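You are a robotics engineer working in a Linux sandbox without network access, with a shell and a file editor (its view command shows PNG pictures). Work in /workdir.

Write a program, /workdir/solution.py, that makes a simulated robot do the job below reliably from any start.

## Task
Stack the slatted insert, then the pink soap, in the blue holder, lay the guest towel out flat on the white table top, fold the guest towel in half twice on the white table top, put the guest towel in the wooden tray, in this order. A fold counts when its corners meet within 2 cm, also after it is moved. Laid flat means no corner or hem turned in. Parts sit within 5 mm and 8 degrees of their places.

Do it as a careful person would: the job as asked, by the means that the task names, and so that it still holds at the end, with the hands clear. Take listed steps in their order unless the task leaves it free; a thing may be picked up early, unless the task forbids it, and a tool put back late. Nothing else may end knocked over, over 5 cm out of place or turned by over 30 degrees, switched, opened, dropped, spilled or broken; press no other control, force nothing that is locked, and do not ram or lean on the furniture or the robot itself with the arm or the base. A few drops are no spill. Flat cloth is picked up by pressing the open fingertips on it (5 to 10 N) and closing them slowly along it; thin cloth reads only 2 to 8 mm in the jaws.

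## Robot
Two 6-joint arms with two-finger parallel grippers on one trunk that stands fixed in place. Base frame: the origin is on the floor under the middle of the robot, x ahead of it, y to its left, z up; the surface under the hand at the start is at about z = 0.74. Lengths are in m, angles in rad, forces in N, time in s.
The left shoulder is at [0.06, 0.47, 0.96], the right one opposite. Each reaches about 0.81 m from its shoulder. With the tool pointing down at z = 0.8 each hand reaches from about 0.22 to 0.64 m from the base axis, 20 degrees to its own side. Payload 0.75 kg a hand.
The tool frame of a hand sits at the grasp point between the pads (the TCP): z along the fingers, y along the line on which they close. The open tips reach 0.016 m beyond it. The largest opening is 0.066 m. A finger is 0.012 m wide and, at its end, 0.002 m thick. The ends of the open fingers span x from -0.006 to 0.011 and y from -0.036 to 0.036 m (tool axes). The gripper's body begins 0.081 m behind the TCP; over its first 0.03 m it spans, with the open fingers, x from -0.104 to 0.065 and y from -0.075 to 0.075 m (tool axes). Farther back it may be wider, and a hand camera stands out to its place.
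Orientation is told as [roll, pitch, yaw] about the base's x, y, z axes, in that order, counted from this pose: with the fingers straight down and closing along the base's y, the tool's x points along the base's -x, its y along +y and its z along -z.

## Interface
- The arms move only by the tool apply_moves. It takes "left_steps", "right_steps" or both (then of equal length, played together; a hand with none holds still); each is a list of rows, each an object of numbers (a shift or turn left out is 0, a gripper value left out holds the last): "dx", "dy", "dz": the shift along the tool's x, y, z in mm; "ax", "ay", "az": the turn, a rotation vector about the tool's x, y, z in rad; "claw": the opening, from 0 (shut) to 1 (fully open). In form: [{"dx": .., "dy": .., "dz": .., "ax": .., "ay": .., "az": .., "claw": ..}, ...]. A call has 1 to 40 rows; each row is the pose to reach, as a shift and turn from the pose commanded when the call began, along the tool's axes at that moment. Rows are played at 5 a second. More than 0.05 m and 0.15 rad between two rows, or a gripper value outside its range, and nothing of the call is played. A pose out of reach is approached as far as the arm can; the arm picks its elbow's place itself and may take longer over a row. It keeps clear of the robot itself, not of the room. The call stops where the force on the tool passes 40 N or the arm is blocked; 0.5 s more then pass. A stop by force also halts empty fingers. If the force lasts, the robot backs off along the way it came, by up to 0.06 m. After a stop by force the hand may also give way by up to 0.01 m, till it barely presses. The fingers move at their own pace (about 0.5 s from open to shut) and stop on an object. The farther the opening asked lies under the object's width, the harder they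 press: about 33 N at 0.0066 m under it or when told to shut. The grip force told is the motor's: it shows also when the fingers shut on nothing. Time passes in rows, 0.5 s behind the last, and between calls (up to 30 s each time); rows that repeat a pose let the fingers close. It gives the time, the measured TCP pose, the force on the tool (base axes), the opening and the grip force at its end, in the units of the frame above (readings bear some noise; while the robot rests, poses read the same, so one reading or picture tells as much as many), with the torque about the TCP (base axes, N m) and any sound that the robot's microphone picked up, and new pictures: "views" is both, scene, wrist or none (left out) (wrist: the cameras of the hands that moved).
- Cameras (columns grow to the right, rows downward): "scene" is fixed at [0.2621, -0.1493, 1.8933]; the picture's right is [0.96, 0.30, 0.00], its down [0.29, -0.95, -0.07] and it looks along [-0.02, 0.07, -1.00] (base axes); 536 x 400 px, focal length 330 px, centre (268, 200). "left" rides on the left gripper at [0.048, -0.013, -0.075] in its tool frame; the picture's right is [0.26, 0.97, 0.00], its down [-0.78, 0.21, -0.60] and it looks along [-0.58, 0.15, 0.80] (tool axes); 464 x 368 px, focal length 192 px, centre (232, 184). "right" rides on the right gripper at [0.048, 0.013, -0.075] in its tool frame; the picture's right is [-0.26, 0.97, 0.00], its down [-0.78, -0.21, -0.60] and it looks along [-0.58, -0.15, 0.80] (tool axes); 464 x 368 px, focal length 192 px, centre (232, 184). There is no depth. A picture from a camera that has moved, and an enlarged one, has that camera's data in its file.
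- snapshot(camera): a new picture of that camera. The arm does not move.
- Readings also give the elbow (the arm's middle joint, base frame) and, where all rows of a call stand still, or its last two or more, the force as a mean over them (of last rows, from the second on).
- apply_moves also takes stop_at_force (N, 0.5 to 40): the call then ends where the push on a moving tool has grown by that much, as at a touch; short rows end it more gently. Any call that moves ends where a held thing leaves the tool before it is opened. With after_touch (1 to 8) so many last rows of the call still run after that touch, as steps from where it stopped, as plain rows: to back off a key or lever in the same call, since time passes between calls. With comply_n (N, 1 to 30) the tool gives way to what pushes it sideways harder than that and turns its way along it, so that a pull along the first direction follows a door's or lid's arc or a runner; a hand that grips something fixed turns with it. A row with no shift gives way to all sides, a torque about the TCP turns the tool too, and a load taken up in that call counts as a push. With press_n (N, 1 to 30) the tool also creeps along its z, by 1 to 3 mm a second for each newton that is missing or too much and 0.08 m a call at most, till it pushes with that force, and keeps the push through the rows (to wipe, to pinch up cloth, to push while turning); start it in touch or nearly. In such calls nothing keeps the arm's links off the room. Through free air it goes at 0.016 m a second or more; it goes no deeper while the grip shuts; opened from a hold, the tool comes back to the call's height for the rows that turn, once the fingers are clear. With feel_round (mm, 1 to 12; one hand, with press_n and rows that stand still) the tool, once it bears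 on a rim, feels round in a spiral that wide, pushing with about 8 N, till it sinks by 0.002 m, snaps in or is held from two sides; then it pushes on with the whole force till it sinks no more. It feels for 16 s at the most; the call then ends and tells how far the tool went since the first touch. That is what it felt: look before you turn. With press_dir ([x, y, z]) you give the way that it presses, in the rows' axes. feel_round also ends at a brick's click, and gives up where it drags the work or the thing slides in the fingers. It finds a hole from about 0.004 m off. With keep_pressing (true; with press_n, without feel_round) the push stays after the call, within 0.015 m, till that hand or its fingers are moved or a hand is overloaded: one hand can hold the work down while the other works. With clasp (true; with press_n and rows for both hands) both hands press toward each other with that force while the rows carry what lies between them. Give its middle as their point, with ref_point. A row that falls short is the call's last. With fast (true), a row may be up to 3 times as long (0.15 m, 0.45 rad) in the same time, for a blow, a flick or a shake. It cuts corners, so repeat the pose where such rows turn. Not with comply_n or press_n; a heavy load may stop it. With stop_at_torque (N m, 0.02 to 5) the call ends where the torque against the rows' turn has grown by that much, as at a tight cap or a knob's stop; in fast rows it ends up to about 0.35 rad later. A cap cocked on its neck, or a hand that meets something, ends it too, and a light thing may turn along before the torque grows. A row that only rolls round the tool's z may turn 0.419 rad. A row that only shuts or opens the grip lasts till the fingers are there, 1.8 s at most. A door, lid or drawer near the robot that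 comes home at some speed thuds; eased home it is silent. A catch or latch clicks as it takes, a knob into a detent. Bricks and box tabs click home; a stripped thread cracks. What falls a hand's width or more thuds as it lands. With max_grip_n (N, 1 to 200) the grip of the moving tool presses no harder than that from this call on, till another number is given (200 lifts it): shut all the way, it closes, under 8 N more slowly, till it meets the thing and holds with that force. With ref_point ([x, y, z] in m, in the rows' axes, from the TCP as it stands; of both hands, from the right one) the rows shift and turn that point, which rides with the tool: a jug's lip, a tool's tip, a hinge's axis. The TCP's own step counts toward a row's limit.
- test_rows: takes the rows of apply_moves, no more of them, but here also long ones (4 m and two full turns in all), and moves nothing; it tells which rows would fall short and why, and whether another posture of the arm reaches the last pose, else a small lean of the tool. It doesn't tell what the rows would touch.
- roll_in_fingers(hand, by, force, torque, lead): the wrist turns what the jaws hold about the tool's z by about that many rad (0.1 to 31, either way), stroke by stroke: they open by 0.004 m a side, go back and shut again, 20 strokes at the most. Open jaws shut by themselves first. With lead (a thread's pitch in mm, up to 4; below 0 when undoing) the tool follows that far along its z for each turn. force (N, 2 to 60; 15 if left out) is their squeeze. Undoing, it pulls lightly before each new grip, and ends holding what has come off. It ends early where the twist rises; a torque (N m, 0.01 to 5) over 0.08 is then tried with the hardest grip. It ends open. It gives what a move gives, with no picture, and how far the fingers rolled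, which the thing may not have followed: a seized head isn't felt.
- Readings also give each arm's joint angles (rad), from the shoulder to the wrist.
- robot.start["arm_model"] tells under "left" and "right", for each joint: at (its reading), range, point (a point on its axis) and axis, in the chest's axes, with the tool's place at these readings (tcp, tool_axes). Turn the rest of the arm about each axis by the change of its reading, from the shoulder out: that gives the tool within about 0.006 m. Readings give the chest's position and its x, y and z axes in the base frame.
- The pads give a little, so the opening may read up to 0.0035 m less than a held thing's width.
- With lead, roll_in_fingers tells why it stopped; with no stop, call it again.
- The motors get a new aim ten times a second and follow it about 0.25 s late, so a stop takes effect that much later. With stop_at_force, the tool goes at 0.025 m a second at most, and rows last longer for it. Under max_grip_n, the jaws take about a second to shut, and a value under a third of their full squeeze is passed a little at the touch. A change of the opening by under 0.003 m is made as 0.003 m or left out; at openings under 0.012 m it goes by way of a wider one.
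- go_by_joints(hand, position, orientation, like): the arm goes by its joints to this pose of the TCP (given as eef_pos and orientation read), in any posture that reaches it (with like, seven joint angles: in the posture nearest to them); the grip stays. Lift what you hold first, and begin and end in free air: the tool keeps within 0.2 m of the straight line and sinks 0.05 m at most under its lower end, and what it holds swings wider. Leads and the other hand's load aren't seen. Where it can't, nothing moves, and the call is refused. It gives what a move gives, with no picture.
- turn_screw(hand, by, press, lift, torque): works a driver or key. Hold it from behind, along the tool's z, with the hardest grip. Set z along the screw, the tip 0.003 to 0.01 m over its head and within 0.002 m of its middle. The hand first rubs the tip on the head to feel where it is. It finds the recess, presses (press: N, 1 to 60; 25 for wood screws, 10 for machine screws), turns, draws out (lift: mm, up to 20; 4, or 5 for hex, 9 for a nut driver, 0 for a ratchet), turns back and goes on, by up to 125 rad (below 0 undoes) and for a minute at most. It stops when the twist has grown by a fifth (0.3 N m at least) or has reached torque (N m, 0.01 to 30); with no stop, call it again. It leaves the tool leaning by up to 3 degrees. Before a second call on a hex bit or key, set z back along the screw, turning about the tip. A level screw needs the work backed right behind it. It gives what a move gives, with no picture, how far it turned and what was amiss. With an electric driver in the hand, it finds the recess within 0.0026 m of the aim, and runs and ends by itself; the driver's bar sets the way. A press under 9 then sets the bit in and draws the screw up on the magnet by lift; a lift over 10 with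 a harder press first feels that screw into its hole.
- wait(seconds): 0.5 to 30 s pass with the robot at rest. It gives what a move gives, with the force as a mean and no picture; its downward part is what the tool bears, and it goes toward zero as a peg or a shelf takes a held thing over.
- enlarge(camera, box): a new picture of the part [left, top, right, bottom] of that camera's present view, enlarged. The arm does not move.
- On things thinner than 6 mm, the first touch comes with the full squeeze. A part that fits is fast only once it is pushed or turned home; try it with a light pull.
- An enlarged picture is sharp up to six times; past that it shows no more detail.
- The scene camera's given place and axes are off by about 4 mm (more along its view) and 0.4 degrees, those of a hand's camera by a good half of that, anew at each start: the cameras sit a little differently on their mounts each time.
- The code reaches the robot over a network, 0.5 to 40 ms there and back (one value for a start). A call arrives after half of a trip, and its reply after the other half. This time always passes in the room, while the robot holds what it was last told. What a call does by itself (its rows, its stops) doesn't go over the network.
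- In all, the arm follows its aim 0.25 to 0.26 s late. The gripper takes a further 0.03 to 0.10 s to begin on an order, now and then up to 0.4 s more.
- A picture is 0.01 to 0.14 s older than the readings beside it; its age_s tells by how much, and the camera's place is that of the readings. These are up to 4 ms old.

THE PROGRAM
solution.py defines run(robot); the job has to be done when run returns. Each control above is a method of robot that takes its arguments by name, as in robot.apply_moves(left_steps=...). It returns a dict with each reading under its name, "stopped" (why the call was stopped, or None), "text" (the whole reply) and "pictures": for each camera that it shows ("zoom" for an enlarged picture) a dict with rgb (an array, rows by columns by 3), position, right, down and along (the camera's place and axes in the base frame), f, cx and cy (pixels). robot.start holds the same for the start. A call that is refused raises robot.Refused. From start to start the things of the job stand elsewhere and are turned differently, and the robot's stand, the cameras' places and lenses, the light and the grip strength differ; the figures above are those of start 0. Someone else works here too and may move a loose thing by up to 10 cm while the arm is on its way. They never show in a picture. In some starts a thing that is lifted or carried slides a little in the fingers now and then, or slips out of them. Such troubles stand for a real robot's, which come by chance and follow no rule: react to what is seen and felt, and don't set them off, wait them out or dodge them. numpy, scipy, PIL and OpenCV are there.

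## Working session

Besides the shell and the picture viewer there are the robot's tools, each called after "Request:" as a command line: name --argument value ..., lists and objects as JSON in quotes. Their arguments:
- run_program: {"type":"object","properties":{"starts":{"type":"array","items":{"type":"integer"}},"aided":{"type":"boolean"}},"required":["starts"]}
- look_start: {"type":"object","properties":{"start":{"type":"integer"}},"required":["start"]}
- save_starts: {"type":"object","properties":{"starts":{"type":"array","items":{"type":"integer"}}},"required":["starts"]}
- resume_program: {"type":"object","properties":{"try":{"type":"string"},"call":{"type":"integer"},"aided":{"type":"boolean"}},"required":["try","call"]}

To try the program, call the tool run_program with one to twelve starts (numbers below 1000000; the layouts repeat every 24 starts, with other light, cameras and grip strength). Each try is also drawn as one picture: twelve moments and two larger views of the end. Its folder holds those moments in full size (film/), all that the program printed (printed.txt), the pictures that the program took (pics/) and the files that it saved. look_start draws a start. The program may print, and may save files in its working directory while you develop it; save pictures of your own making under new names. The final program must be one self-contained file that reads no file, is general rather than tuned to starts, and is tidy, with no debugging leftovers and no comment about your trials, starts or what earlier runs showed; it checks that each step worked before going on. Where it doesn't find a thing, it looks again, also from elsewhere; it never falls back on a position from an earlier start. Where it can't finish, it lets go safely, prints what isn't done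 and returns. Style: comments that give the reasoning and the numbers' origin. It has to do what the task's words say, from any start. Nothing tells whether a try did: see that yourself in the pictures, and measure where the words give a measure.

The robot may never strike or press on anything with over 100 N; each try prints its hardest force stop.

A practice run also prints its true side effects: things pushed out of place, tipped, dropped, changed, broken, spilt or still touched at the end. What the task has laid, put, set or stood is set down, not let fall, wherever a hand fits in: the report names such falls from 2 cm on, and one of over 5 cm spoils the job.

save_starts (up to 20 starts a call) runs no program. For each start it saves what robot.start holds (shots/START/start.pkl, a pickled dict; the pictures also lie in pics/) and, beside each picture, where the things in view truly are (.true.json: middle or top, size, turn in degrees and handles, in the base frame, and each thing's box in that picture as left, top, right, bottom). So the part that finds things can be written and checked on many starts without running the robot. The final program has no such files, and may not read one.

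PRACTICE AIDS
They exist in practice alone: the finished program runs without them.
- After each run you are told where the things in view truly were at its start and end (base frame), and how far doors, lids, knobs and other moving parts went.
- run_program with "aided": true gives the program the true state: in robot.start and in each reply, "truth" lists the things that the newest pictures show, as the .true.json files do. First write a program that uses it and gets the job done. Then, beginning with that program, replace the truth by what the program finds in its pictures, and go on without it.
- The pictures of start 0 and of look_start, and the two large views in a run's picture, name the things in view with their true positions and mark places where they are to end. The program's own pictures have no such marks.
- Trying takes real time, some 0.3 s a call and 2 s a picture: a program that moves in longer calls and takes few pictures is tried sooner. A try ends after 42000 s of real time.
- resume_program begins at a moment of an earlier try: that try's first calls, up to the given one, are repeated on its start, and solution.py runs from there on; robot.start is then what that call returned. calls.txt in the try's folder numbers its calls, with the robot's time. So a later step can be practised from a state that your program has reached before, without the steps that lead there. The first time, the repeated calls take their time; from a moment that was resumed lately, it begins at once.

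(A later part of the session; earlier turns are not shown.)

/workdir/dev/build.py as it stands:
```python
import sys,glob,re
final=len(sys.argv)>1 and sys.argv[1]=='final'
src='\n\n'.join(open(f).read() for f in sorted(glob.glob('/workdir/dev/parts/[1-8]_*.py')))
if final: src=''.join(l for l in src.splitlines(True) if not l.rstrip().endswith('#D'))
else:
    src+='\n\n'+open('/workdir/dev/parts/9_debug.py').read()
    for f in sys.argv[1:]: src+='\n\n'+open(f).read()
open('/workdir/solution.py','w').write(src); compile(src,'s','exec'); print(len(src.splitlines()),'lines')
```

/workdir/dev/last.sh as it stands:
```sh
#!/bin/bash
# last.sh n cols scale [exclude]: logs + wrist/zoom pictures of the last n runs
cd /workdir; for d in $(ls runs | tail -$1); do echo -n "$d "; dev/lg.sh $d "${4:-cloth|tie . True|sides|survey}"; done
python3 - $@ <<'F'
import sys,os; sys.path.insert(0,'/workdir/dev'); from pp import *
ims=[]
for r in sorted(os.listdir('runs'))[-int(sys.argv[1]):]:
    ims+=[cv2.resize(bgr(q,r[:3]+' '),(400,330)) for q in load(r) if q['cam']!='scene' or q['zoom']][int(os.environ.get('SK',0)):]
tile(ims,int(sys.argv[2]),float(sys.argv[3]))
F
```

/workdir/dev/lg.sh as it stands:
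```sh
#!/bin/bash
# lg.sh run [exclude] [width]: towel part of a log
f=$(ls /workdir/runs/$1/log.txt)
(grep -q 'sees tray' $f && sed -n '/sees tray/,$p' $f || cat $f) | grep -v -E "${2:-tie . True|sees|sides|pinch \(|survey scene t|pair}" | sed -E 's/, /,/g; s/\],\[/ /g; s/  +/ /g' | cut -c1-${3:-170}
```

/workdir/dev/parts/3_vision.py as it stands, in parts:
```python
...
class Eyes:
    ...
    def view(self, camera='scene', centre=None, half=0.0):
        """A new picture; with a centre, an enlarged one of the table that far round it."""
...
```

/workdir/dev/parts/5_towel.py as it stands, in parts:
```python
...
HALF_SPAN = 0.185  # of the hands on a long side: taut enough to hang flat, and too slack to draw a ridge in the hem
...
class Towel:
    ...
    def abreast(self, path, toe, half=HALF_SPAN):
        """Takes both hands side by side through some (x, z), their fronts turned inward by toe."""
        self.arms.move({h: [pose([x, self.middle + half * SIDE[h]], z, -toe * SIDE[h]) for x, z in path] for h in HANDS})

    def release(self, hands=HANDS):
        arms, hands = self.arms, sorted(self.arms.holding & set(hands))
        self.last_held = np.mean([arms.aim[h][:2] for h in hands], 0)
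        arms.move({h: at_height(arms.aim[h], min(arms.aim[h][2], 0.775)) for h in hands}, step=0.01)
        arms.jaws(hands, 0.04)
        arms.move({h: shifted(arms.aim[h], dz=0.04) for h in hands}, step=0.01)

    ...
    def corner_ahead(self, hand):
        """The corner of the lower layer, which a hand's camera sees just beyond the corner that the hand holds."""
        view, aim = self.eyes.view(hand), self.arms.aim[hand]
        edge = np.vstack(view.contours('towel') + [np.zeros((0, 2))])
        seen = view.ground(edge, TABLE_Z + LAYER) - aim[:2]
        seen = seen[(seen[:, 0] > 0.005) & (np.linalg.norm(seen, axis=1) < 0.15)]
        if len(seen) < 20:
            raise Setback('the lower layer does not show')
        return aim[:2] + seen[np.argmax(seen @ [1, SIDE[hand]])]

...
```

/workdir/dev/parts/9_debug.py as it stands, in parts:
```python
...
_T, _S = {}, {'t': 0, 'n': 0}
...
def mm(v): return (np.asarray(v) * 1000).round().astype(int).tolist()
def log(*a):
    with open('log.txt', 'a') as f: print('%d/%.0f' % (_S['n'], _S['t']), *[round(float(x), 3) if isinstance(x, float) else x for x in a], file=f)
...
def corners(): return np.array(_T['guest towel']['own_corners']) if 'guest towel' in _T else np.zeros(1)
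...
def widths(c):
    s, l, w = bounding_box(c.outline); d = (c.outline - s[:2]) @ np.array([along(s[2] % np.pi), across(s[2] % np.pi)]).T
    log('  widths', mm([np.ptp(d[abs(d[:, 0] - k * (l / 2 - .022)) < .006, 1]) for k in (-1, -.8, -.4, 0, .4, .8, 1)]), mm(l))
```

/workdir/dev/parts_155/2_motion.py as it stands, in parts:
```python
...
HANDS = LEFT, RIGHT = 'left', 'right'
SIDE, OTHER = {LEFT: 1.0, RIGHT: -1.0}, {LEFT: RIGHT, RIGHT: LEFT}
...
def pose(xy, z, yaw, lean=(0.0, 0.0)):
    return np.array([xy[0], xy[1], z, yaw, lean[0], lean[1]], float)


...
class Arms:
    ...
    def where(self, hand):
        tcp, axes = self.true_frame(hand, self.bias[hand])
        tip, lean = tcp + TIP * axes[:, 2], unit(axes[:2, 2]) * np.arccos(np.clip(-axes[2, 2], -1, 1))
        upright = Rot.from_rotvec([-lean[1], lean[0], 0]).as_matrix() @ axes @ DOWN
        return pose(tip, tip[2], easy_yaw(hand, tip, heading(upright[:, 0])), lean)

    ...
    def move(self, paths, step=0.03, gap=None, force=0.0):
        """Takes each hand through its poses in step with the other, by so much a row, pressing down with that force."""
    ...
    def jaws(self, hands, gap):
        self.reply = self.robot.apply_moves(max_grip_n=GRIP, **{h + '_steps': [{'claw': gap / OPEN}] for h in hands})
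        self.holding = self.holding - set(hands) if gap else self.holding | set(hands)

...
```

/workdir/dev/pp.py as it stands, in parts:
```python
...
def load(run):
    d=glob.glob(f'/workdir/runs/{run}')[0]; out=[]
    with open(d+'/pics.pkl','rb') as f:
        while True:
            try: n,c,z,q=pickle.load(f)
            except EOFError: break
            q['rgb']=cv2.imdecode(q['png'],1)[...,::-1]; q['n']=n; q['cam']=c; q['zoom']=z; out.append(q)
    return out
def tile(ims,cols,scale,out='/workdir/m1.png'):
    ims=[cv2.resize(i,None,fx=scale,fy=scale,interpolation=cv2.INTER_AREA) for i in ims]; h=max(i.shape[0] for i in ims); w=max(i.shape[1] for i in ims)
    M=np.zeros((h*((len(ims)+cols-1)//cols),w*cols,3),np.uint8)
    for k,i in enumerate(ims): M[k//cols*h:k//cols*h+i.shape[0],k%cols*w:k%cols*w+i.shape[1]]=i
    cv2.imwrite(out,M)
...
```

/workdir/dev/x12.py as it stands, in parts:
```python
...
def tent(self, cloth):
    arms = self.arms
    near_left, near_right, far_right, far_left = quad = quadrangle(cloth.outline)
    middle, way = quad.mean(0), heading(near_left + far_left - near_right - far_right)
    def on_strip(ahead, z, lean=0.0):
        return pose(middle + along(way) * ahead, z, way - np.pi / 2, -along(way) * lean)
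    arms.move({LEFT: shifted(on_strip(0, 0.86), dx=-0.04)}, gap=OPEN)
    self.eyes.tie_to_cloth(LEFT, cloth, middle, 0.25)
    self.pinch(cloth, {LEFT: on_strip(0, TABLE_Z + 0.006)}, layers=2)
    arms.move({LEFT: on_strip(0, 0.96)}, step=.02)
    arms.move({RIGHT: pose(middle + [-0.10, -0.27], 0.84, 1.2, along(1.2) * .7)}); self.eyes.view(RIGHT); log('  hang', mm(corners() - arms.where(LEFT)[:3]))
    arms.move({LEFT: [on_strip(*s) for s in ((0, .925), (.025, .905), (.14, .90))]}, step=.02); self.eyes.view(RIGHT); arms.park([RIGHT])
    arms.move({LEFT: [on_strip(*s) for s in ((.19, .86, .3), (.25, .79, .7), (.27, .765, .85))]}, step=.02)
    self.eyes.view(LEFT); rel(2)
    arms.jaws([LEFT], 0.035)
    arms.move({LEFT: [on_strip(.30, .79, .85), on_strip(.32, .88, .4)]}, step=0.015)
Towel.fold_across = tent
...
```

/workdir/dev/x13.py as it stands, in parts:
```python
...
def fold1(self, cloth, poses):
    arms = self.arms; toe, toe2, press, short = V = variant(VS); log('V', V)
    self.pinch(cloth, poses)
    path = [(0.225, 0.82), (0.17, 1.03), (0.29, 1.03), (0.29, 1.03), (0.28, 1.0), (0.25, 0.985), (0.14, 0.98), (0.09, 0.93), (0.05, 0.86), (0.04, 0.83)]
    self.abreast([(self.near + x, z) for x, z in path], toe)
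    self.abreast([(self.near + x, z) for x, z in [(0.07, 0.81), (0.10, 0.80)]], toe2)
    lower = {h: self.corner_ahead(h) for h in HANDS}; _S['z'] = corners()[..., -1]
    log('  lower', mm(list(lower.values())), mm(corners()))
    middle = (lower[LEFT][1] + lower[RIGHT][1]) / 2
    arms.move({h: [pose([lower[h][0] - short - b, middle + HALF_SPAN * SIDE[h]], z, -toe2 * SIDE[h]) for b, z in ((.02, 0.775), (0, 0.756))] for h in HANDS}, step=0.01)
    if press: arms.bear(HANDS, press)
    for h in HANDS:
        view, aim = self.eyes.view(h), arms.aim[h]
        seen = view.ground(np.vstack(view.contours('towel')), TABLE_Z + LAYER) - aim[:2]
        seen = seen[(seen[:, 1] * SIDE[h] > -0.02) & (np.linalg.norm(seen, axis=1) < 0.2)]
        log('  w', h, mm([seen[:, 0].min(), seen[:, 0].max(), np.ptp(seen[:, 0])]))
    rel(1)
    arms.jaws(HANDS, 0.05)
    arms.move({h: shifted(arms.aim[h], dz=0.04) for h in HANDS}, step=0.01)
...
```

Request:
resume_program --try "155_start9" --call 288 --aided true

```text
start 9: the program ran to its end; ended at 454 s after 30 calls; force stops 0; side effects: none; picture: runs/164_start9/film.png
truly, at the start (base frame, m): soap holder middle [0.679, 0.233, 0.748], turned 64.0 degrees; slatted insert middle [0.6, 0.363, 0.748], turned 54.0 degrees; guest soap middle [0.387, 0.231, 0.753], turned 150.0 degrees; guest towel middle [0.35, 0.427, 0.762], its own corners [[0.361, 0.525, 0.743], [0.303, 0.405, 0.743], [0.282, 0.377, 0.763], [0.445, 0.513, 0.743]], 26% lying open; white table top top [0.52, 0.08, 0.74], turned -90.0 degrees; towel tray top [0.44, -0.329, 0.746], turned -110.0 degrees; wooden tray middle [0.44, -0.329, 0.751], turned -110.0 degrees
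truly, at the end (base frame, m): soap holder middle [0.576, 0.472, 0.748], turned -5.0 degrees; slatted insert middle [0.576, 0.474, 0.754], turned -5.0 degrees; guest soap middle [0.576, 0.473, 0.776], turned 176.0 degrees; guest towel middle [0.343, 0.051, 0.746], its own corners [[0.395, -0.144, 0.755], [0.398, 0.241, 0.752], [0.421, 0.249, 0.752], [0.424, -0.146, 0.745]], 57% lying open; white table top top [0.52, 0.08, 0.74], turned -90.0 degrees; towel tray top [0.44, -0.329, 0.746], turned -110.0 degrees
```

Request:
resume_program --try "155_start4" --call 273 --aided true

```text
start 4: the program ran to its end; ended at 429 s after 28 calls; force stops 0; side effects: none; picture: runs/165_start4/film.png
truly, at the start (base frame, m): soap holder middle [0.519, 0.141, 0.748], turned -73.0 degrees; slatted insert middle [0.708, 0.279, 0.748], turned 140.0 degrees; guest soap middle [0.55, 0.005, 0.753], turned -128.0 degrees; guest towel middle [0.363, 0.311, 0.759], its own corners [[0.376, 0.399, 0.743], [0.316, 0.287, 0.743], [0.306, 0.182, 0.758], [0.45, 0.414, 0.743]], 29% lying open; white table top top [0.57, -0.07, 0.74], turned -90.0 degrees; towel tray top [0.48, -0.438, 0.746], turned -86.0 degrees
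truly, at the end (base frame, m): soap holder middle [0.582, 0.397, 0.748], turned -107.0 degrees; slatted insert middle [0.582, 0.398, 0.754], turned 74.0 degrees; guest soap middle [0.581, 0.395, 0.776], turned -106.0 degrees; guest towel middle [0.351, 0.007, 0.746], its own corners [[0.403, -0.185, 0.749], [0.41, 0.199, 0.753], [0.427, 0.202, 0.747], [0.431, -0.191, 0.744]], 55% lying open; white table top top [0.57, -0.07, 0.74], turned -90.0 degrees; towel tray top [0.48, -0.438, 0.746], turned -86.0 degrees
```

Request:
resume_program --try "155_start14" --call 233 --aided true

```text
start 14: the program ran to its end; ended at 383 s after 29 calls; force stops 0; side effects: none; picture: runs/166_start14/film.png
truly, at the start (base frame, m): soap holder middle [0.572, 0.233, 0.748], turned 33.0 degrees; slatted insert middle [0.515, 0.415, 0.748], turned 50.0 degrees; guest soap middle [0.556, 0.011, 0.753], turned -37.0 degrees; guest towel middle [0.294, 0.268, 0.761], its own corners [[0.314, 0.366, 0.743], [0.238, 0.255, 0.743], [0.29, 0.141, 0.743], [0.399, 0.345, 0.743]], 30% lying open; white table top top [0.52, -0.02, 0.74], turned -90.0 degrees; towel tray top [0.513, -0.262, 0.746], turned -116.0 degrees; wooden tray middle [0.513, -0.262, 0.751], turned -116.0 degrees
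truly, at the end (base frame, m): soap holder middle [0.581, 0.499, 0.748], turned -2.0 degrees; slatted insert middle [0.581, 0.5, 0.754], turned -3.0 degrees; guest soap middle [0.58, 0.498, 0.776], turned -2.0 degrees; guest towel middle [0.362, 0.125, 0.746], its own corners [[0.44, -0.07, 0.746], [0.412, 0.325, 0.744], [0.39, 0.33, 0.753], [0.441, -0.061, 0.754]], 52% lying open; white table top top [0.52, -0.02, 0.74], turned -90.0 degrees; towel tray top [0.513, -0.262, 0.746], turned -116.0 degrees
```

```bash
cd /workdir; SK=3 dev/last.sh 4 5 0.6 'cloth|sides|survey|bear|pinch|tie . True| V '
```

```text
163_start1 208/289 gaps [27,39]
212/297 lower [[419,246 403,-148]] [[421,244,743 406,-153,743 363,-149,812 361,245,803]]
214/299 w left [-119,24,144]
215/299 w right [-119,27,146]
215/299 FOLD1 right [-17,0,25] left [-19,-5,16]
222/307 FOLD1 right [-16,9,25] left [-12,-12,8]
222/307 widths [140,144,156,156,153,142,139] 398
164_start9 304/436 gaps [20,25]
308/445 lower [[423,236 425,-156]] [[357,-150,810 358,235,807 421,249,752 424,-146,745]]
310/447 w left [-126,22,148]
311/447 w right [-125,24,150]
311/447 FOLD1 right [-19,6,22] left [-19,-6,11]
318/454 FOLD1 right [-29,2,10] left [-23,-8,0]
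318/454 widths [147,152,154,155,156,152,144] 395
165_start4 287/410 gaps [24,30]
291/419 lower [[417,203 423,-191]] [[359,-192,801 365,193,806 427,202,747 427,-192,744]]
293/421 w left [-121,29,149]
294/421 w right [-132,29,161]
294/421 FOLD1 right [-26,6,14] left [-25,-5,14]
301/429 FOLD1 right [-28,6,5] left [-17,-3,6]
301/429 widths [147,152,155,154,151,144,142] 402
166_start14 248/362 gaps [36,29]
252/372 lower [[408,325 439,-70]] [[439,-70,746 410,326,745 361,317,808 357,-64,815]]
254/374 w left [-121,28,150]
255/374 w right [-120,27,147]
255/374 FOLD1 right [-25,15,26] left [-20,-1,19]
262/383 FOLD1 right [1,9,8] left [-22,5,9]
262/383 widths [136,137,137,137,137,137,137] 399
```

View /workdir/m1.png

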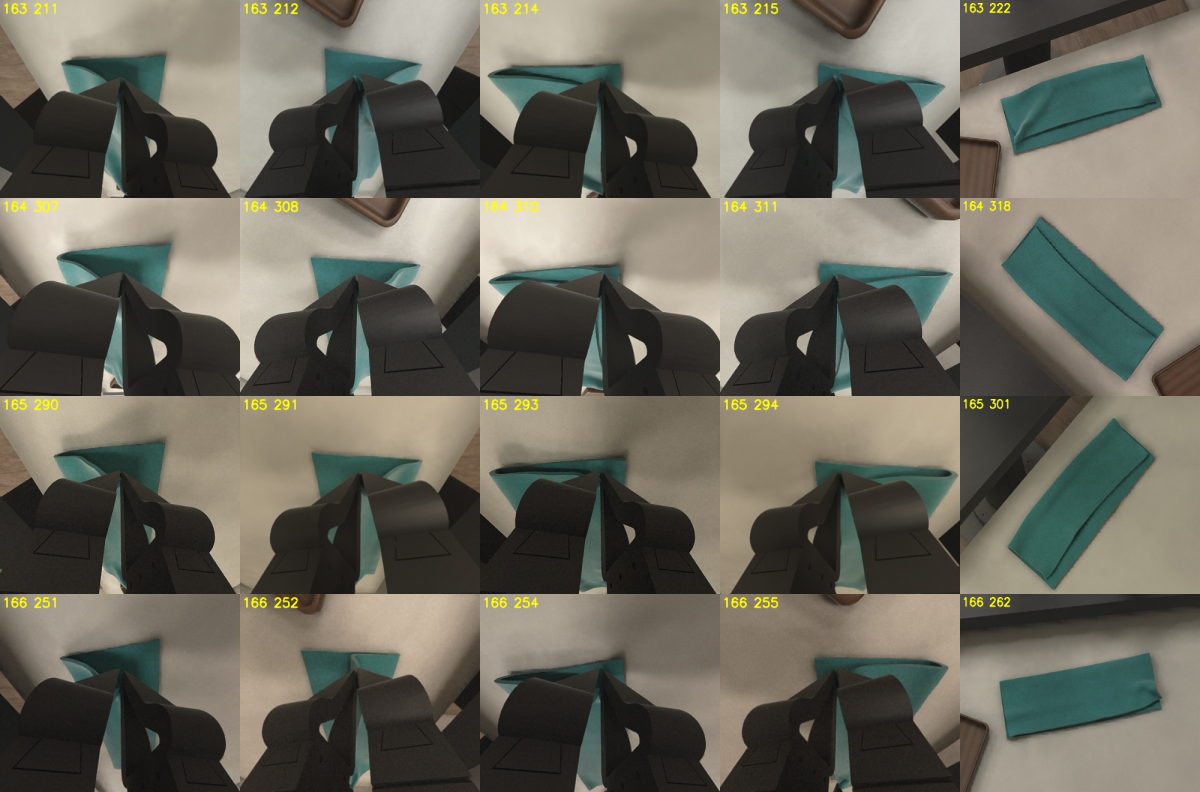

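```bash
cd /workdir; python3 - <<'F'
import sys; sys.path.insert(0,'dev'); from ed import sub
sub(5,"        path = [(0.225, 0.82)…    def fold_across","""        path = [(0.225, 0.82), (0.17, 1.03), (0.30, 1.03), (0.30, 1.03), (0.29, 1.0), (0.26, 0.985), (0.15, 0.98), (0.10, 0.93), (0.08, 0.90)]
        self.abreast([(self.near + x, z) for x, z in path], toe)
        for stages in ([(-0.118, 0.89), (-0.108, 0.85), (-0.07, 0.82), (-0.05, 0.80)], [(-0.025, 0.775), (-0.005, 0.756)]):
            lower = {h: self.corner_ahead(h) for h in HANDS}
            log('  lower', mm(list(lower.values())), mm(corners())); _S['z'] = corners()[..., -1]  #D
            middle = (lower[LEFT][1] + lower[RIGHT][1]) / 2
            arms.move({h: [pose([lower[h][0] + x, middle + HALF_SPAN * SIDE[h]], z, -toe * SIDE[h]) for x, z in stages]
                       for h in HANDS}, step=0.015)
        self.release()

""","np.linalg.norm(seen, axis=1) < 0.15)]","np.linalg.norm(seen, axis=1) < 0.2)]")
s=open('dev/x12.py').read()
a=s.index("    arms.move({LEFT: on_strip(0, 0.96)}"); b=s.index("    arms.jaws([LEFT], 0.035)")
s=s[:a]+"""    arms.move({LEFT: on_strip(0, 0.96)}, step=.02); self.eyes.view(LEFT); log('  hang', mm(corners() - arms.where(LEFT)[:3]))
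    arms.move({LEFT: [on_strip(*s) for s in ((0, .93), (.03, .91), (.17, .89), (.22, .85, .3), (.27, .79, .7), (.29, .765, .85))]}, step=.02)
"""+s[b:].replace(".30, .79",".32, .79").replace("(.32, .88","(.34, .88")
s=s.replace("    arms = self.arms\n","    arms = self.arms; widths(cloth)\n")
open('dev/x12.py','w').write(s)
F
python3 dev/build.py dev/x12.py
cat > dev/lz.sh <<'G'
#!/bin/bash
# lz.sh n cols scale [exclude] [skip]: logs + scene zooms of the last n runs
cd /workdir; for d in $(ls runs | tail -$1); do echo -n "$d "; dev/lg.sh $d "${4:-cloth|tie . True|sides|survey|bear|pinch .\(|lower|extent| V }" | cut -d' ' -f2- | tr '\n' ';'; echo; done
python3 - $1 $2 $3 ${5:-1} <<'F'
import sys,os; sys.path.insert(0,'/workdir/dev'); from pp import *
ims=[]
for r in sorted(os.listdir('runs'))[-int(sys.argv[1]):]:
    ims+=[cv2.resize(bgr(q,r[:3]+' '),(400,400)) for q in load(r) if q['cam']=='scene' and q['zoom']][int(sys.argv[4]):]
tile(ims,int(sys.argv[2]),float(sys.argv[3]))
F
G
chmod +x dev/lz.sh; sed -i 's/pinch \.\\(/pinch \\(/' dev/lz.sh
```

```text
1395 lines
```

Request:
resume_program --try "155_start1" --call 193 --aided true

```text
start 1: the program ran to its end; ended at 341 s after 51 calls; force stops 0; side effects: none; picture: runs/167_start1/film.png
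truly, at the start (base frame, m): soap holder middle [0.607, 0.377, 0.748], turned -10.0 degrees; slatted insert middle [0.487, 0.048, 0.748], turned 59.0 degrees; guest soap middle [0.547, 0.273, 0.753], turned -18.0 degrees; guest towel middle [0.348, 0.312, 0.758], its own corners [[0.358, 0.41, 0.743], [0.3, 0.293, 0.743], [0.268, 0.207, 0.756], [0.443, 0.414, 0.743]], 34% lying open; white table top top [0.57, 0.03, 0.74], turned -90.0 degrees; towel tray top [0.477, -0.329, 0.746], turned -116.0 degrees; wooden tray middle [0.477, -0.329, 0.751], turned -116.0 degrees
truly, at the end (base frame, m): soap holder middle [0.609, 0.385, 0.748], turned -10.0 degrees; slatted insert middle [0.607, 0.384, 0.754], turned -10.0 degrees; guest soap middle [0.608, 0.386, 0.776], turned -11.0 degrees; guest towel middle [0.382, 0.257, 0.753], its own corners [[0.436, 0.161, 0.743], [0.449, 0.15, 0.743], [0.458, 0.16, 0.754], [0.459, 0.213, 0.745]], 28% lying open; white table top top [0.57, 0.03, 0.74], turned -90.0 degrees; towel tray top [0.477, -0.329, 0.746], turned -116.0 degrees
```

Request:
resume_program --try "155_start9" --call 288 --aided true

```text
start 9: the program ran to its end; ended at 488 s after 54 calls; force stops 0; side effects: none; picture: runs/168_start9/film.png
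truly, at the start (base frame, m): soap holder middle [0.679, 0.233, 0.748], turned 64.0 degrees; slatted insert middle [0.6, 0.363, 0.748], turned 54.0 degrees; guest soap middle [0.387, 0.231, 0.753], turned 150.0 degrees; guest towel middle [0.35, 0.427, 0.762], its own corners [[0.361, 0.525, 0.743], [0.303, 0.405, 0.743], [0.282, 0.377, 0.763], [0.445, 0.513, 0.743]], 26% lying open; white table top top [0.52, 0.08, 0.74], turned -90.0 degrees; towel tray top [0.44, -0.329, 0.746], turned -110.0 degrees; wooden tray middle [0.44, -0.329, 0.751], turned -110.0 degrees
truly, at the end (base frame, m): soap holder middle [0.576, 0.472, 0.748], turned -5.0 degrees; slatted insert middle [0.576, 0.474, 0.754], turned -5.0 degrees; guest soap middle [0.576, 0.473, 0.776], turned 176.0 degrees; guest towel middle [0.371, 0.263, 0.752], its own corners [[0.444, 0.166, 0.757], [0.423, 0.194, 0.743], [0.427, 0.177, 0.743], [0.431, 0.136, 0.743]], 29% lying open; white table top top [0.52, 0.08, 0.74], turned -90.0 degrees; towel tray top [0.44, -0.329, 0.746], turned -110.0 degrees
```

Request:
resume_program --try "155_start4" --call 273 --aided true

```text
start 4: the program ran to its end; ended at 462 s after 50 calls; force stops 0; side effects: none; picture: runs/169_start4/film.png
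truly, at the start (base frame, m): soap holder middle [0.519, 0.141, 0.748], turned -73.0 degrees; slatted insert middle [0.708, 0.279, 0.748], turned 140.0 degrees; guest soap middle [0.55, 0.005, 0.753], turned -128.0 degrees; guest towel middle [0.363, 0.311, 0.759], its own corners [[0.376, 0.399, 0.743], [0.316, 0.287, 0.743], [0.306, 0.182, 0.758], [0.45, 0.414, 0.743]], 29% lying open; white table top top [0.57, -0.07, 0.74], turned -90.0 degrees; towel tray top [0.48, -0.438, 0.746], turned -86.0 degrees
truly, at the end (base frame, m): soap holder middle [0.582, 0.397, 0.748], turned -107.0 degrees; slatted insert middle [0.582, 0.398, 0.754], turned 74.0 degrees; guest soap middle [0.581, 0.395, 0.776], turned -106.0 degrees; guest towel middle [0.375, 0.216, 0.752], its own corners [[0.456, 0.136, 0.748], [0.451, 0.15, 0.743], [0.446, 0.133, 0.743], [0.426, 0.096, 0.743]], 28% lying open; white table top top [0.57, -0.07, 0.74], turned -90.0 degrees; towel tray top [0.48, -0.438, 0.746], turned -86.0 degrees
```

Request:
resume_program --try "155_start14" --call 233 --aided true

```text
start 14: the program ran to its end; ended at 418 s after 52 calls; force stops 0; side effects: none; picture: runs/170_start14/film.png
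truly, at the start (base frame, m): soap holder middle [0.572, 0.233, 0.748], turned 33.0 degrees; slatted insert middle [0.515, 0.415, 0.748], turned 50.0 degrees; guest soap middle [0.556, 0.011, 0.753], turned -37.0 degrees; guest towel middle [0.294, 0.268, 0.761], its own corners [[0.314, 0.366, 0.743], [0.238, 0.255, 0.743], [0.29, 0.141, 0.743], [0.399, 0.345, 0.743]], 30% lying open; white table top top [0.52, -0.02, 0.74], turned -90.0 degrees; towel tray top [0.513, -0.262, 0.746], turned -116.0 degrees; wooden tray middle [0.513, -0.262, 0.751], turned -116.0 degrees
truly, at the end (base frame, m): soap holder middle [0.581, 0.499, 0.748], turned -2.0 degrees; slatted insert middle [0.581, 0.5, 0.754], turned -3.0 degrees; guest soap middle [0.58, 0.498, 0.776], turned -2.0 degrees; guest towel middle [0.368, 0.338, 0.752], its own corners [[0.422, 0.215, 0.746], [0.428, 0.256, 0.743], [0.445, 0.279, 0.746], [0.435, 0.237, 0.753]], 29% lying open; white table top top [0.52, -0.02, 0.74], turned -90.0 degrees; towel tray top [0.513, -0.262, 0.746], turned -116.0 degrees
```

```bash
cd /workdir; dev/lz.sh 4 4 0.75
```

```text
167_start1 gaps [25,39];FOLD1 right [6,7,26] left [17,-16,0];widths [128,135,141,142,138,141,142] 397;gaps [103];hang [[66,-3,-182 71,-7,-183 86,-42,-166 74,1,-159]];REL 2 [436,161,743] [[13,-11,0 23,52,2 22,-1,11]] max 64;
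168_start9 gaps [22,25];FOLD1 right [-5,9,8] left [-2,-6,6];widths [138,138,142,144,140,137,135] 393;gaps [113];hang [[61,-2,-168 46,31,-159 54,25,-167 50,6,-200]];REL 2 [423,194,743] [[4,-17,0 8,-58,0 21,-28,14]] max 59;
169_start4 gaps [24,30];FOLD1 right [-10,5,6] left [0,-1,6];widths [139,139,141,140,139,135,137] 398;gaps [100];hang [[79,-11,-162 73,30,-162 74,13,-170 48,-10,-198]];REL 2 [451,150,743] [[-5,-17,0 -25,-54,0 5,-14,5]] max 60;
170_start14 gaps [32,29];FOLD1 right [13,14,9] left [-4,4,9];widths [138,138,137,139,138,134,135] 401;gaps [124];hang [[48,-18,-205 52,4,-174 66,20,-162 54,-43,-178]];REL 2 [428,256,743] [[-6,-41,3 17,23,3 7,-19,10]] max 68;
```

View /workdir/m1.png

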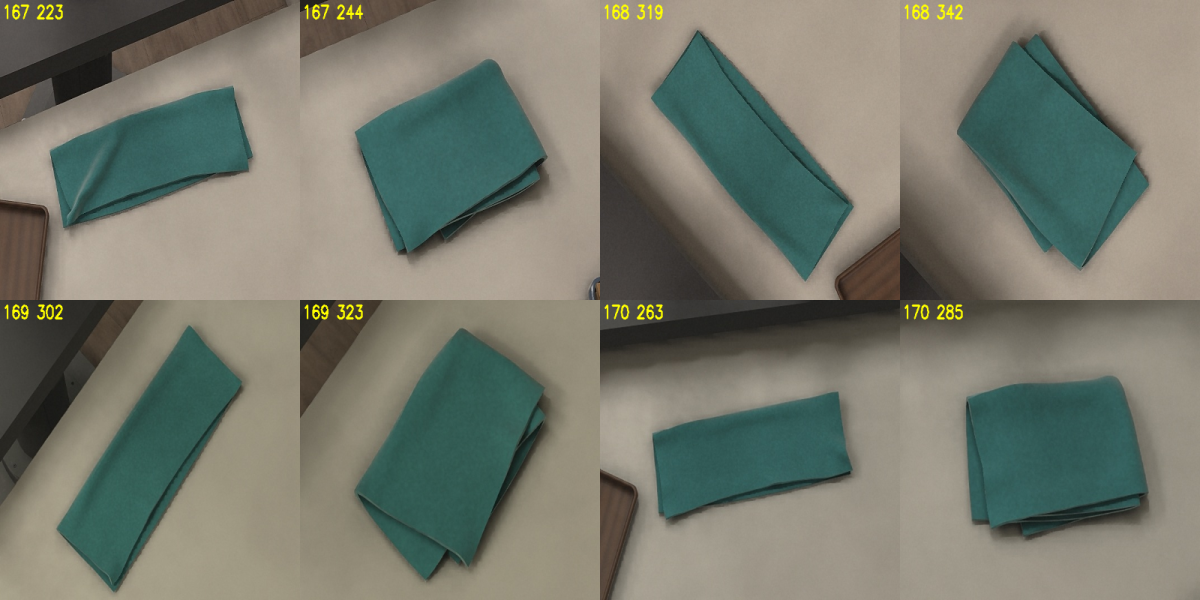

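```bash
cd /workdir; cat dev/parts/1_head.py dev/parts/2_motion.py
```

```text
"""Stack insert and soap in the holder, spread the towel, fold it twice and put it in the tray.

The scene camera's picture is the map; before every touch a hand camera ties the hand to it.
Each stage is a loop of look, act, look again, so a miss, a slip or a moved thing is met by
going on from what is then seen.

A pose is [x, y, z, yaw, lean x, lean y]: the point between the fingertips, the heading of the
gripper's front (the side opposite its camera) and the way in which the fingers lean.
A spot is [x, y, yaw]: the middle of a thing and the heading of its long side.
"""
from collections import namedtuple
from contextlib import suppress
from copy import copy
from itertools import combinations, dropwhile

import cv2
import numpy as np
from scipy.ndimage import map_coordinates
from scipy.optimize import least_squares
from scipy.spatial import cKDTree
from scipy.spatial.transform import Rotation as Rot

TABLE_Z = 0.74


class Setback(Exception):
    """A step did not work; the hands let go and the stage looks again."""


# ------------------------------------------------------------------ plane geometry

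def unit(v):
    v = np.asarray(v, float)
    return v / max(np.linalg.norm(v), 1e-9)


def heading(v):
    return float(np.arctan2(v[1], v[0]))


def along(angle):
    return np.array([np.cos(angle), np.sin(angle)])


def across(angle):
    return along(angle + np.pi / 2)


def wrap(angle, period=2 * np.pi):
    return (angle + period / 2) % period - period / 2


def dist(a, b):
    return float(np.hypot(a[0] - b[0], a[1] - b[1]))


def cross(a, b):
    return a[..., 0] * b[..., 1] - a[..., 1] * b[..., 0]


def off_segment(points, a, b):
    """Distances of points from the segment a-b; the arguments broadcast."""
    share = np.sum((points - a) * (b - a), -1) / np.maximum(np.sum((b - a) ** 2, -1), 1e-12)
    return np.linalg.norm(points - a - np.clip(share, 0, 1)[..., None] * (b - a), axis=-1)


def area(outline):
    return cv2.contourArea(outline.astype(np.float32))


def hull(points):
    return points[cv2.convexHull(points.astype(np.float32), returnPoints=False)[:, 0]]


def resampled(outline, spacing):
    ring = np.vstack([outline, outline[:1]])
    run = np.r_[0, np.cumsum(np.linalg.norm(np.diff(ring, axis=0), axis=1))]
    stops = np.arange(0, run[-1], spacing)
    return np.c_[np.interp(stops, run, ring[:, 0]), np.interp(stops, run, ring[:, 1])]


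def fit_line(points):
    """A point on the line and its direction; points over 1.5 mm off count less."""
    vx, vy, x, y = cv2.fitLine((points * 1000).astype(np.float32), cv2.DIST_HUBER, 1.5, 0.01, 0.001).ravel()
    return np.array([x, y], float) / 1000, np.array([vx, vy], float)


def meet(a, b):
    return a[0] + a[1] * cross(b[0] - a[0], b[1]) / (cross(a[1], b[1]) or 1e-9)


def bounding_box(outline):
    """Spot, length and width of the smallest rectangle round an outline."""
    (x, y), (w, h), degrees = cv2.minAreaRect((outline * 1000).astype(np.float32))
    angle = wrap(np.radians(degrees) + (np.pi / 2 if h > w else 0), np.pi)
    return np.array([x / 1000, y / 1000, angle]), max(w, h) / 1000, min(w, h) / 1000


def quadrangle(outline):
    """Where lines through an outline's four sides meet: near left, near right, far right, far left."""
    spot, length, width = bounding_box(outline)
    d, lines = outline - spot[:2], []
    for k in range(4):
        out = along(spot[2] + k * np.pi / 2)
        span, depth = (width, length) if k % 2 == 0 else (length, width)
        side = outline[(d @ out > depth / 4) & (abs(cross(out, d)) < span / 2 - 0.02)]
        lines.append(fit_line(side) if len(side) > 5 else (spot[:2] + out * depth / 2, across(heading(out))))
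    corners = np.array([meet(lines[k - 1], lines[k]) for k in range(4)])
    right, left = (pair[np.argsort(pair[:, 0])] for pair in np.split(corners[np.argsort(corners[:, 1])], 2))
    return np.array([left[0], right[0], right[1], left[1]])
# ------------------------------------------------------------------ the arms

HANDS = LEFT, RIGHT = 'left', 'right'
SIDE, OTHER = {LEFT: 1.0, RIGHT: -1.0}, {LEFT: RIGHT, RIGHT: LEFT}
SHOULDER = {h: np.array([0.06, 0.47 * SIDE[h], 0.96]) for h in HANDS}
UPPER_ARM, FOREARM, WRIST_TO_TCP, ELBOW_BEND = 0.3059, 0.300, 0.1997, 0.1963  # from the arm model's joint points
STRETCH, SHOULDER_STOP = 0.587, 1.21  # the farthest that the wrist gets from the shoulder; that joint's range
TIP, OPEN = 0.016, 0.066  # how far the fingertips reach beyond the TCP; the full opening
DOWN = np.diag([-1.0, 1.0, -1.0])  # the tool's axes at orientation zero
GRIP = 15.0  # N: holds cloth and parts, and neither kinks the one nor dents the other

# Per joint, as measured from commands against readings: the lag by friction (rad) and the stiffness (N m/rad).
FRICTION = np.array([0.005, 0.011, 0.011, 0.002, 0.006, 0.008])
STIFFNESS = np.array([43.0, 265.0, 227.0, 10.4, 37.0, 10.4])
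# An arm's bias is how far its six joints stand from their readings, and how far the map is shifted
# against it. The first row is its spread at the start, the second its change from place to place.
BIAS_SPREAD = np.array([0.020, 0.015, 0.015, 0.070, 0.020, 0.100, 0.008, 0.008, 0.005])
BIAS_DRIFT = np.array([0.002, 0.002, 0.002, 0.008, 0.005, 0.008, 0.002, 0.002, 0.001])


def pose(xy, z, yaw, lean=(0.0, 0.0)):
    return np.array([xy[0], xy[1], z, yaw, lean[0], lean[1]], float)


def shifted(p, dx=0.0, dy=0.0, dz=0.0):
    return p + [dx, dy, dz, 0, 0, 0]


def at_height(p, z):
    return shifted(p, dz=z - p[2])


def azimuth(hand, xy):
    return heading(np.asarray(xy)[:2] - SHOULDER[hand][:2])


def easy_yaw(hand, xy, yaw, period=2 * np.pi):
    """Of the yaws that come to the same, the one that twists the wrist least."""
    return azimuth(hand, xy) + wrap(yaw - azimuth(hand, xy), period)


def frame(p):
    """A pose as TCP and tool axes."""
    axes = (Rot.from_rotvec([p[5], -p[4], 0]) * Rot.from_euler('z', p[3])).as_matrix() @ DOWN
    return p[:3] - TIP * axes[:, 2], axes


def step_between(a, b):
    """Shift and turn from one frame to another, in the first one's axes."""
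    return (b[0] - a[0]) @ a[1], Rot.from_matrix(a[1].T @ b[1]).as_rotvec()


def inverse(hand, tcp, axes):
    w = tcp - WRIST_TO_TCP * axes[:, 2] - SHOULDER[hand]
    elbow = np.arccos(np.clip((w @ w - UPPER_ARM ** 2 - FOREARM ** 2) / (2 * UPPER_ARM * FOREARM), -1, 1))
    upper = np.arctan2(np.hypot(w[0], w[1]), w[2]) - heading([UPPER_ARM, 0] + FOREARM * along(elbow))
    m = Rot.from_euler('ZY', [heading(w), upper + elbow]).as_matrix().T @ axes
    return np.array([heading(w), upper - ELBOW_BEND, elbow + ELBOW_BEND,
                     heading(m[:, 2]), np.arccos(np.clip(m[2, 2], -1, 1)), np.arctan2(m[2, 1], -m[2, 0])])


def forward(hand, q):
    upper = Rot.from_euler('ZY', [q[0], q[1] + ELBOW_BEND]).as_matrix()
    fore = Rot.from_euler('ZY', [q[0], q[1] + q[2]]).as_matrix()
    axes = fore @ Rot.from_euler('ZYZ', q[3:]).as_matrix()
    return SHOULDER[hand] + UPPER_ARM * upper[:, 2] + FOREARM * fore[:, 2] + WRIST_TO_TCP * axes[:, 2], axes


def sag(q):
    """What shoulder and elbow need on top of their angles to carry the arm, fitted to readings at rest."""
    upper, fore = np.sin(q[1] + ELBOW_BEND), np.sin(q[1] + q[2])
    return np.array([0, -0.012 * upper - 0.010 * fore, -0.011 * fore, 0, 0, 0])


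def yielding(hand, q, force):
    """What the joints need on top of their angles to press down with that force."""
    if not force:
        return np.zeros(6)
    levers = (np.array([forward(hand, q + d)[0][2] for d in np.eye(6) * 1e-4]) - forward(hand, q)[0][2]) / 1e-4
    return -force * levers / STIFFNESS


def stretch(hand, p):
    tcp, axes = frame(p)
    return np.linalg.norm(tcp - WRIST_TO_TCP * axes[:, 2] - SHOULDER[hand])


def reachable(hand, p, spare=0.0):
    return stretch(hand, p) <= STRETCH - spare and inverse(hand, *frame(p))[1] <= SHOULDER_STOP


def within_reach(hand, p):
    """The pose, leaning away from the shoulder by as much more as the arm needs to get there."""
    out = np.r_[0, 0, 0, 0, along(azimuth(hand, p))]
    low, high = 0.0, 0.0 if stretch(hand, p) <= STRETCH else 1.3
    while high - low > 1e-3:
        middle = (low + high) / 2
        low, high = (low, middle) if stretch(hand, p + out * middle) <= STRETCH else (middle, high)
    return p + out * high


class Arms:
    """Moves the hands through poses of the map, allowing for soft joints and for false readings."""

    def __init__(self, robot):
        self.robot, self.reply = robot, robot.wait(seconds=0.5)
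        self.bias = {h: np.zeros(9) for h in HANDS}
        self.doubt = {h: np.diag(BIAS_SPREAD ** 2) for h in HANDS}
        self.aim, self.command, self.lag = {}, {}, {}
        self.holding = set()
        for h in HANDS:
            self.anchor(h)

    def reading(self, hand):
        axes = Rot.from_euler('xyz', self.reply[hand + '_orientation']).as_matrix() @ DOWN
        return np.array(self.reply[hand + '_eef_pos'], float), axes

    def true_frame(self, hand, bias):
        tcp, axes = forward(hand, inverse(hand, *self.reading(hand)) + bias[:6])
        return tcp + bias[6:], axes

    def where(self, hand):
        tcp, axes = self.true_frame(hand, self.bias[hand])
        tip, lean = tcp + TIP * axes[:, 2], unit(axes[:2, 2]) * np.arccos(np.clip(-axes[2, 2], -1, 1))
        upright = Rot.from_rotvec([-lean[1], lean[0], 0]).as_matrix() @ axes @ DOWN
        return pose(tip, tip[2], easy_yaw(hand, tip, heading(upright[:, 0])), lean)

    def gap(self, hand):
        return self.reply[hand + '_finger_gap']

    def joints(self, hand, p):
        """What the joints read when the hand is at that pose."""
        bias = self.bias[hand]
        return inverse(hand, *frame(within_reach(hand, shifted(p, *-bias[6:])))) - bias[:6]

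    def anchor(self, hand):
        """Rows count from the commanded pose, which no reading tells; this reckons it from the hand's place."""
        q = inverse(hand, *self.reading(hand))
        self.command[hand], self.aim[hand], self.lag[hand] = forward(hand, q + sag(q)), self.where(hand), np.zeros(6)

    def row(self, hand, goal, gap):
        shift, turn = step_between(self.command[hand], goal)
        row = dict(zip(('dx', 'dy', 'dz', 'ax', 'ay', 'az'), np.r_[shift * 1000, turn].tolist()))
        return row if gap is None else {**row, 'claw': gap / OPEN}

    def play(self, frames, gap=None):
        """Commands a list of frames for each hand, halving steps that are too long for a row. Any stop is a setback."""
        frames, k = {h: [self.command[h]] + f for h, f in frames.items()}, 1
        while k < max(map(len, frames.values())):
            steps = {h: step_between(f[k - 1], f[k]) for h, f in frames.items()}
            if all(np.linalg.norm(shift) < 0.048 and np.linalg.norm(turn) < 0.14 for shift, turn in steps.values()):
                k += 1
                continue
            for h, f in frames.items():
                f.insert(k, ((f[k - 1][0] + f[k][0]) / 2, f[k - 1][1] @ Rot.from_rotvec(steps[h][1] / 2).as_matrix()))
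        for i in range(1, k, 40):
            rows = {h + '_steps': [self.row(h, goal, gap) for goal in f[i:i + 40]] for h, f in frames.items()}
            self.reply = self.robot.apply_moves(max_grip_n=GRIP, **rows)
            stop = self.reply['stopped']
            for h, f in frames.items():
                self.command[h] = f[i:i + 40][-1]
                if stop or any(key.startswith(h + ' hand out of reach') for key in self.reply):
                    log('  !!', h, stop, [v for k, v in self.reply.items() if 'out of reach' in k], self.aim[h], self.where(h))  #D
                    self.anchor(h)
            if stop:
                raise Setback(f'the move stopped: {stop}')

    def move(self, paths, step=0.03, gap=None, force=0.0):
        """Takes each hand through its poses in step with the other, by so much a row, pressing down with that force."""
        paths = {h: np.vstack([self.aim[h], p]) for h, p in paths.items()}
        legs = np.diff(list(paths.values()), axis=1)
        turns = abs(legs[..., 3]) + np.linalg.norm(legs[..., 4:], axis=2)
        counts = np.maximum(np.linalg.norm(legs[..., :3], axis=2) / step, turns / 0.1).max(0).astype(int) + 1
        frames = {h: [] for h in paths}
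        for h, path in paths.items():
            last = self.joints(h, path[0])
            for p in np.vstack([np.linspace(a, b, n + 1)[1:] for a, b, n in zip(path, path[1:], counts)]):
                q = self.joints(h, p)
                self.lag[h] = np.clip(self.lag[h] + (q - last) * 4, -FRICTION, FRICTION)  # lead each joint on its way
                frames[h].append(forward(h, q + sag(q) + self.lag[h] + yielding(h, q, force)))
                last = q
            self.aim[h] = path[-1]
        self.play(frames, gap)

    def settle(self, hand):
        """Nudges the joints that friction has left short, till the hand is within 1.5 mm."""
        for _ in range(3):
            if np.linalg.norm((self.where(hand) - self.aim[hand])[:3]) <= 0.0015:
                break
            want, command = self.joints(hand, self.aim[hand]), inverse(hand, *self.command[hand])
            error = want - inverse(hand, *self.reading(hand))
            breakaway = want + sag(want) + np.sign(error) * FRICTION * 0.8
            goal = np.where((breakaway - command - error) * error > 0, breakaway, command + error)
            self.play({hand: [forward(hand, np.where(abs(error) > 0.0015, goal, command))]})

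    def creep(self, hand, goal, gap):
        """Goes to a pose by 6 mm at a time, each step making up for the height that friction has cost so far."""
        trim = 0.0
        for p in np.linspace(self.aim[hand], goal, int(dist(self.aim[hand], goal) / 0.006) + 2)[1:]:
            self.move({hand: shifted(p, dz=trim)}, gap=gap)
            trim += p[2] - self.where(hand)[2]
        log('  creep', mm(trim), mm(self.where(hand) - goal))  #D

    def bear(self, hands, force):
        """Sinks till the hands rest on something, then presses with that force. Friction alone can halt
        a hand in mid-air, so the push grows from 2 N till a halt comes with a force to show for it."""
        push = 2.0
        for _ in range(25):
            before = {h: self.where(h)[2] for h in hands}
            self.aim.update({h: at_height(self.aim[h], before[h]) for h in hands})
            self.move({h: shifted(self.aim[h], dz=-0.001) for h in hands}, force=push)
            if all(before[h] - self.where(h)[2] < 0.0005 for h in hands):
                if push > 4 or all(self.reply[h + '_contact_force'][2] > 2.2 for h in hands):
                    break
                push += 1.5
        log('  bear', push, mm([self.where(h)[2] for h in hands]), [self.reply[h + '_contact_force'][2] for h in hands])  #D
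        for _ in range(1 + int(force / 10)):  # cloth gives under a hard press, which takes the press away again
            for h in hands:
                self.aim[h], self.lag[h] = at_height(self.aim[h], self.where(h)[2]), np.zeros(6)
            self.move({h: self.aim[h] for h in hands}, force=force)

    def jaws(self, hands, gap):
        self.reply = self.robot.apply_moves(max_grip_n=GRIP, **{h + '_steps': [{'claw': gap / OPEN}] for h in hands})
        self.holding = self.holding - set(hands) if gap else self.holding | set(hands)

    def park(self, hands=HANDS, place=(0.06, 0.25)):
        """Lifts the hands clear and takes them over the robot's own platform, where they hide nothing.
        The last call names the pose outright: that sets the reckoned command right, and unflips a wrist."""
        goals = {h: pose([place[0], place[1] * SIDE[h]], 0.97, -1.2 * SIDE[h]) for h in hands}
        paths = {h: [at_height(self.aim[h], max(self.aim[h][2], 0.87)), at_height((self.aim[h] + p) / 2, p[2]), p]
                 for h, p in goals.items() if dist(self.aim[h], p) > 0.001}
        if paths:
            self.move(paths)
        for h in paths:
            tcp, axes = self.command[h]
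            posture = np.insert(self.joints(h, goals[h]) * [-SIDE[h], 1, 1, -SIDE[h], 1, -SIDE[h]], 2, 0)
            before = self.where(h)  #D
            self.reply = self.robot.go_by_joints(hand=h, position=tcp.tolist(), like=posture.tolist(),
                                                 orientation=Rot.from_matrix(axes @ DOWN).as_euler('xyz').tolist())
            if np.linalg.norm((self.where(h) - before)[:3]) > .004: log('  reanchor', h, mm(self.where(h) - before))  #D

    def let_go(self):
        """Sets down whatever is held, where it is, and parks."""
        for h in HANDS:
            self.aim[h] = self.where(h)
        for h in sorted(self.holding):
            with suppress(Setback, self.robot.Refused):
                if self.gap(h) > 0.001:
                    self.move({h: at_height(self.aim[h], min(self.aim[h][2], 0.78))}, step=0.015)
                if self.gap(h) > 0.03:
                    self.bear([h], 0.0)
            self.jaws([h], min(self.gap(h) + 0.03, OPEN))
        with suppress(Setback, self.robot.Refused):
            self.park()
```

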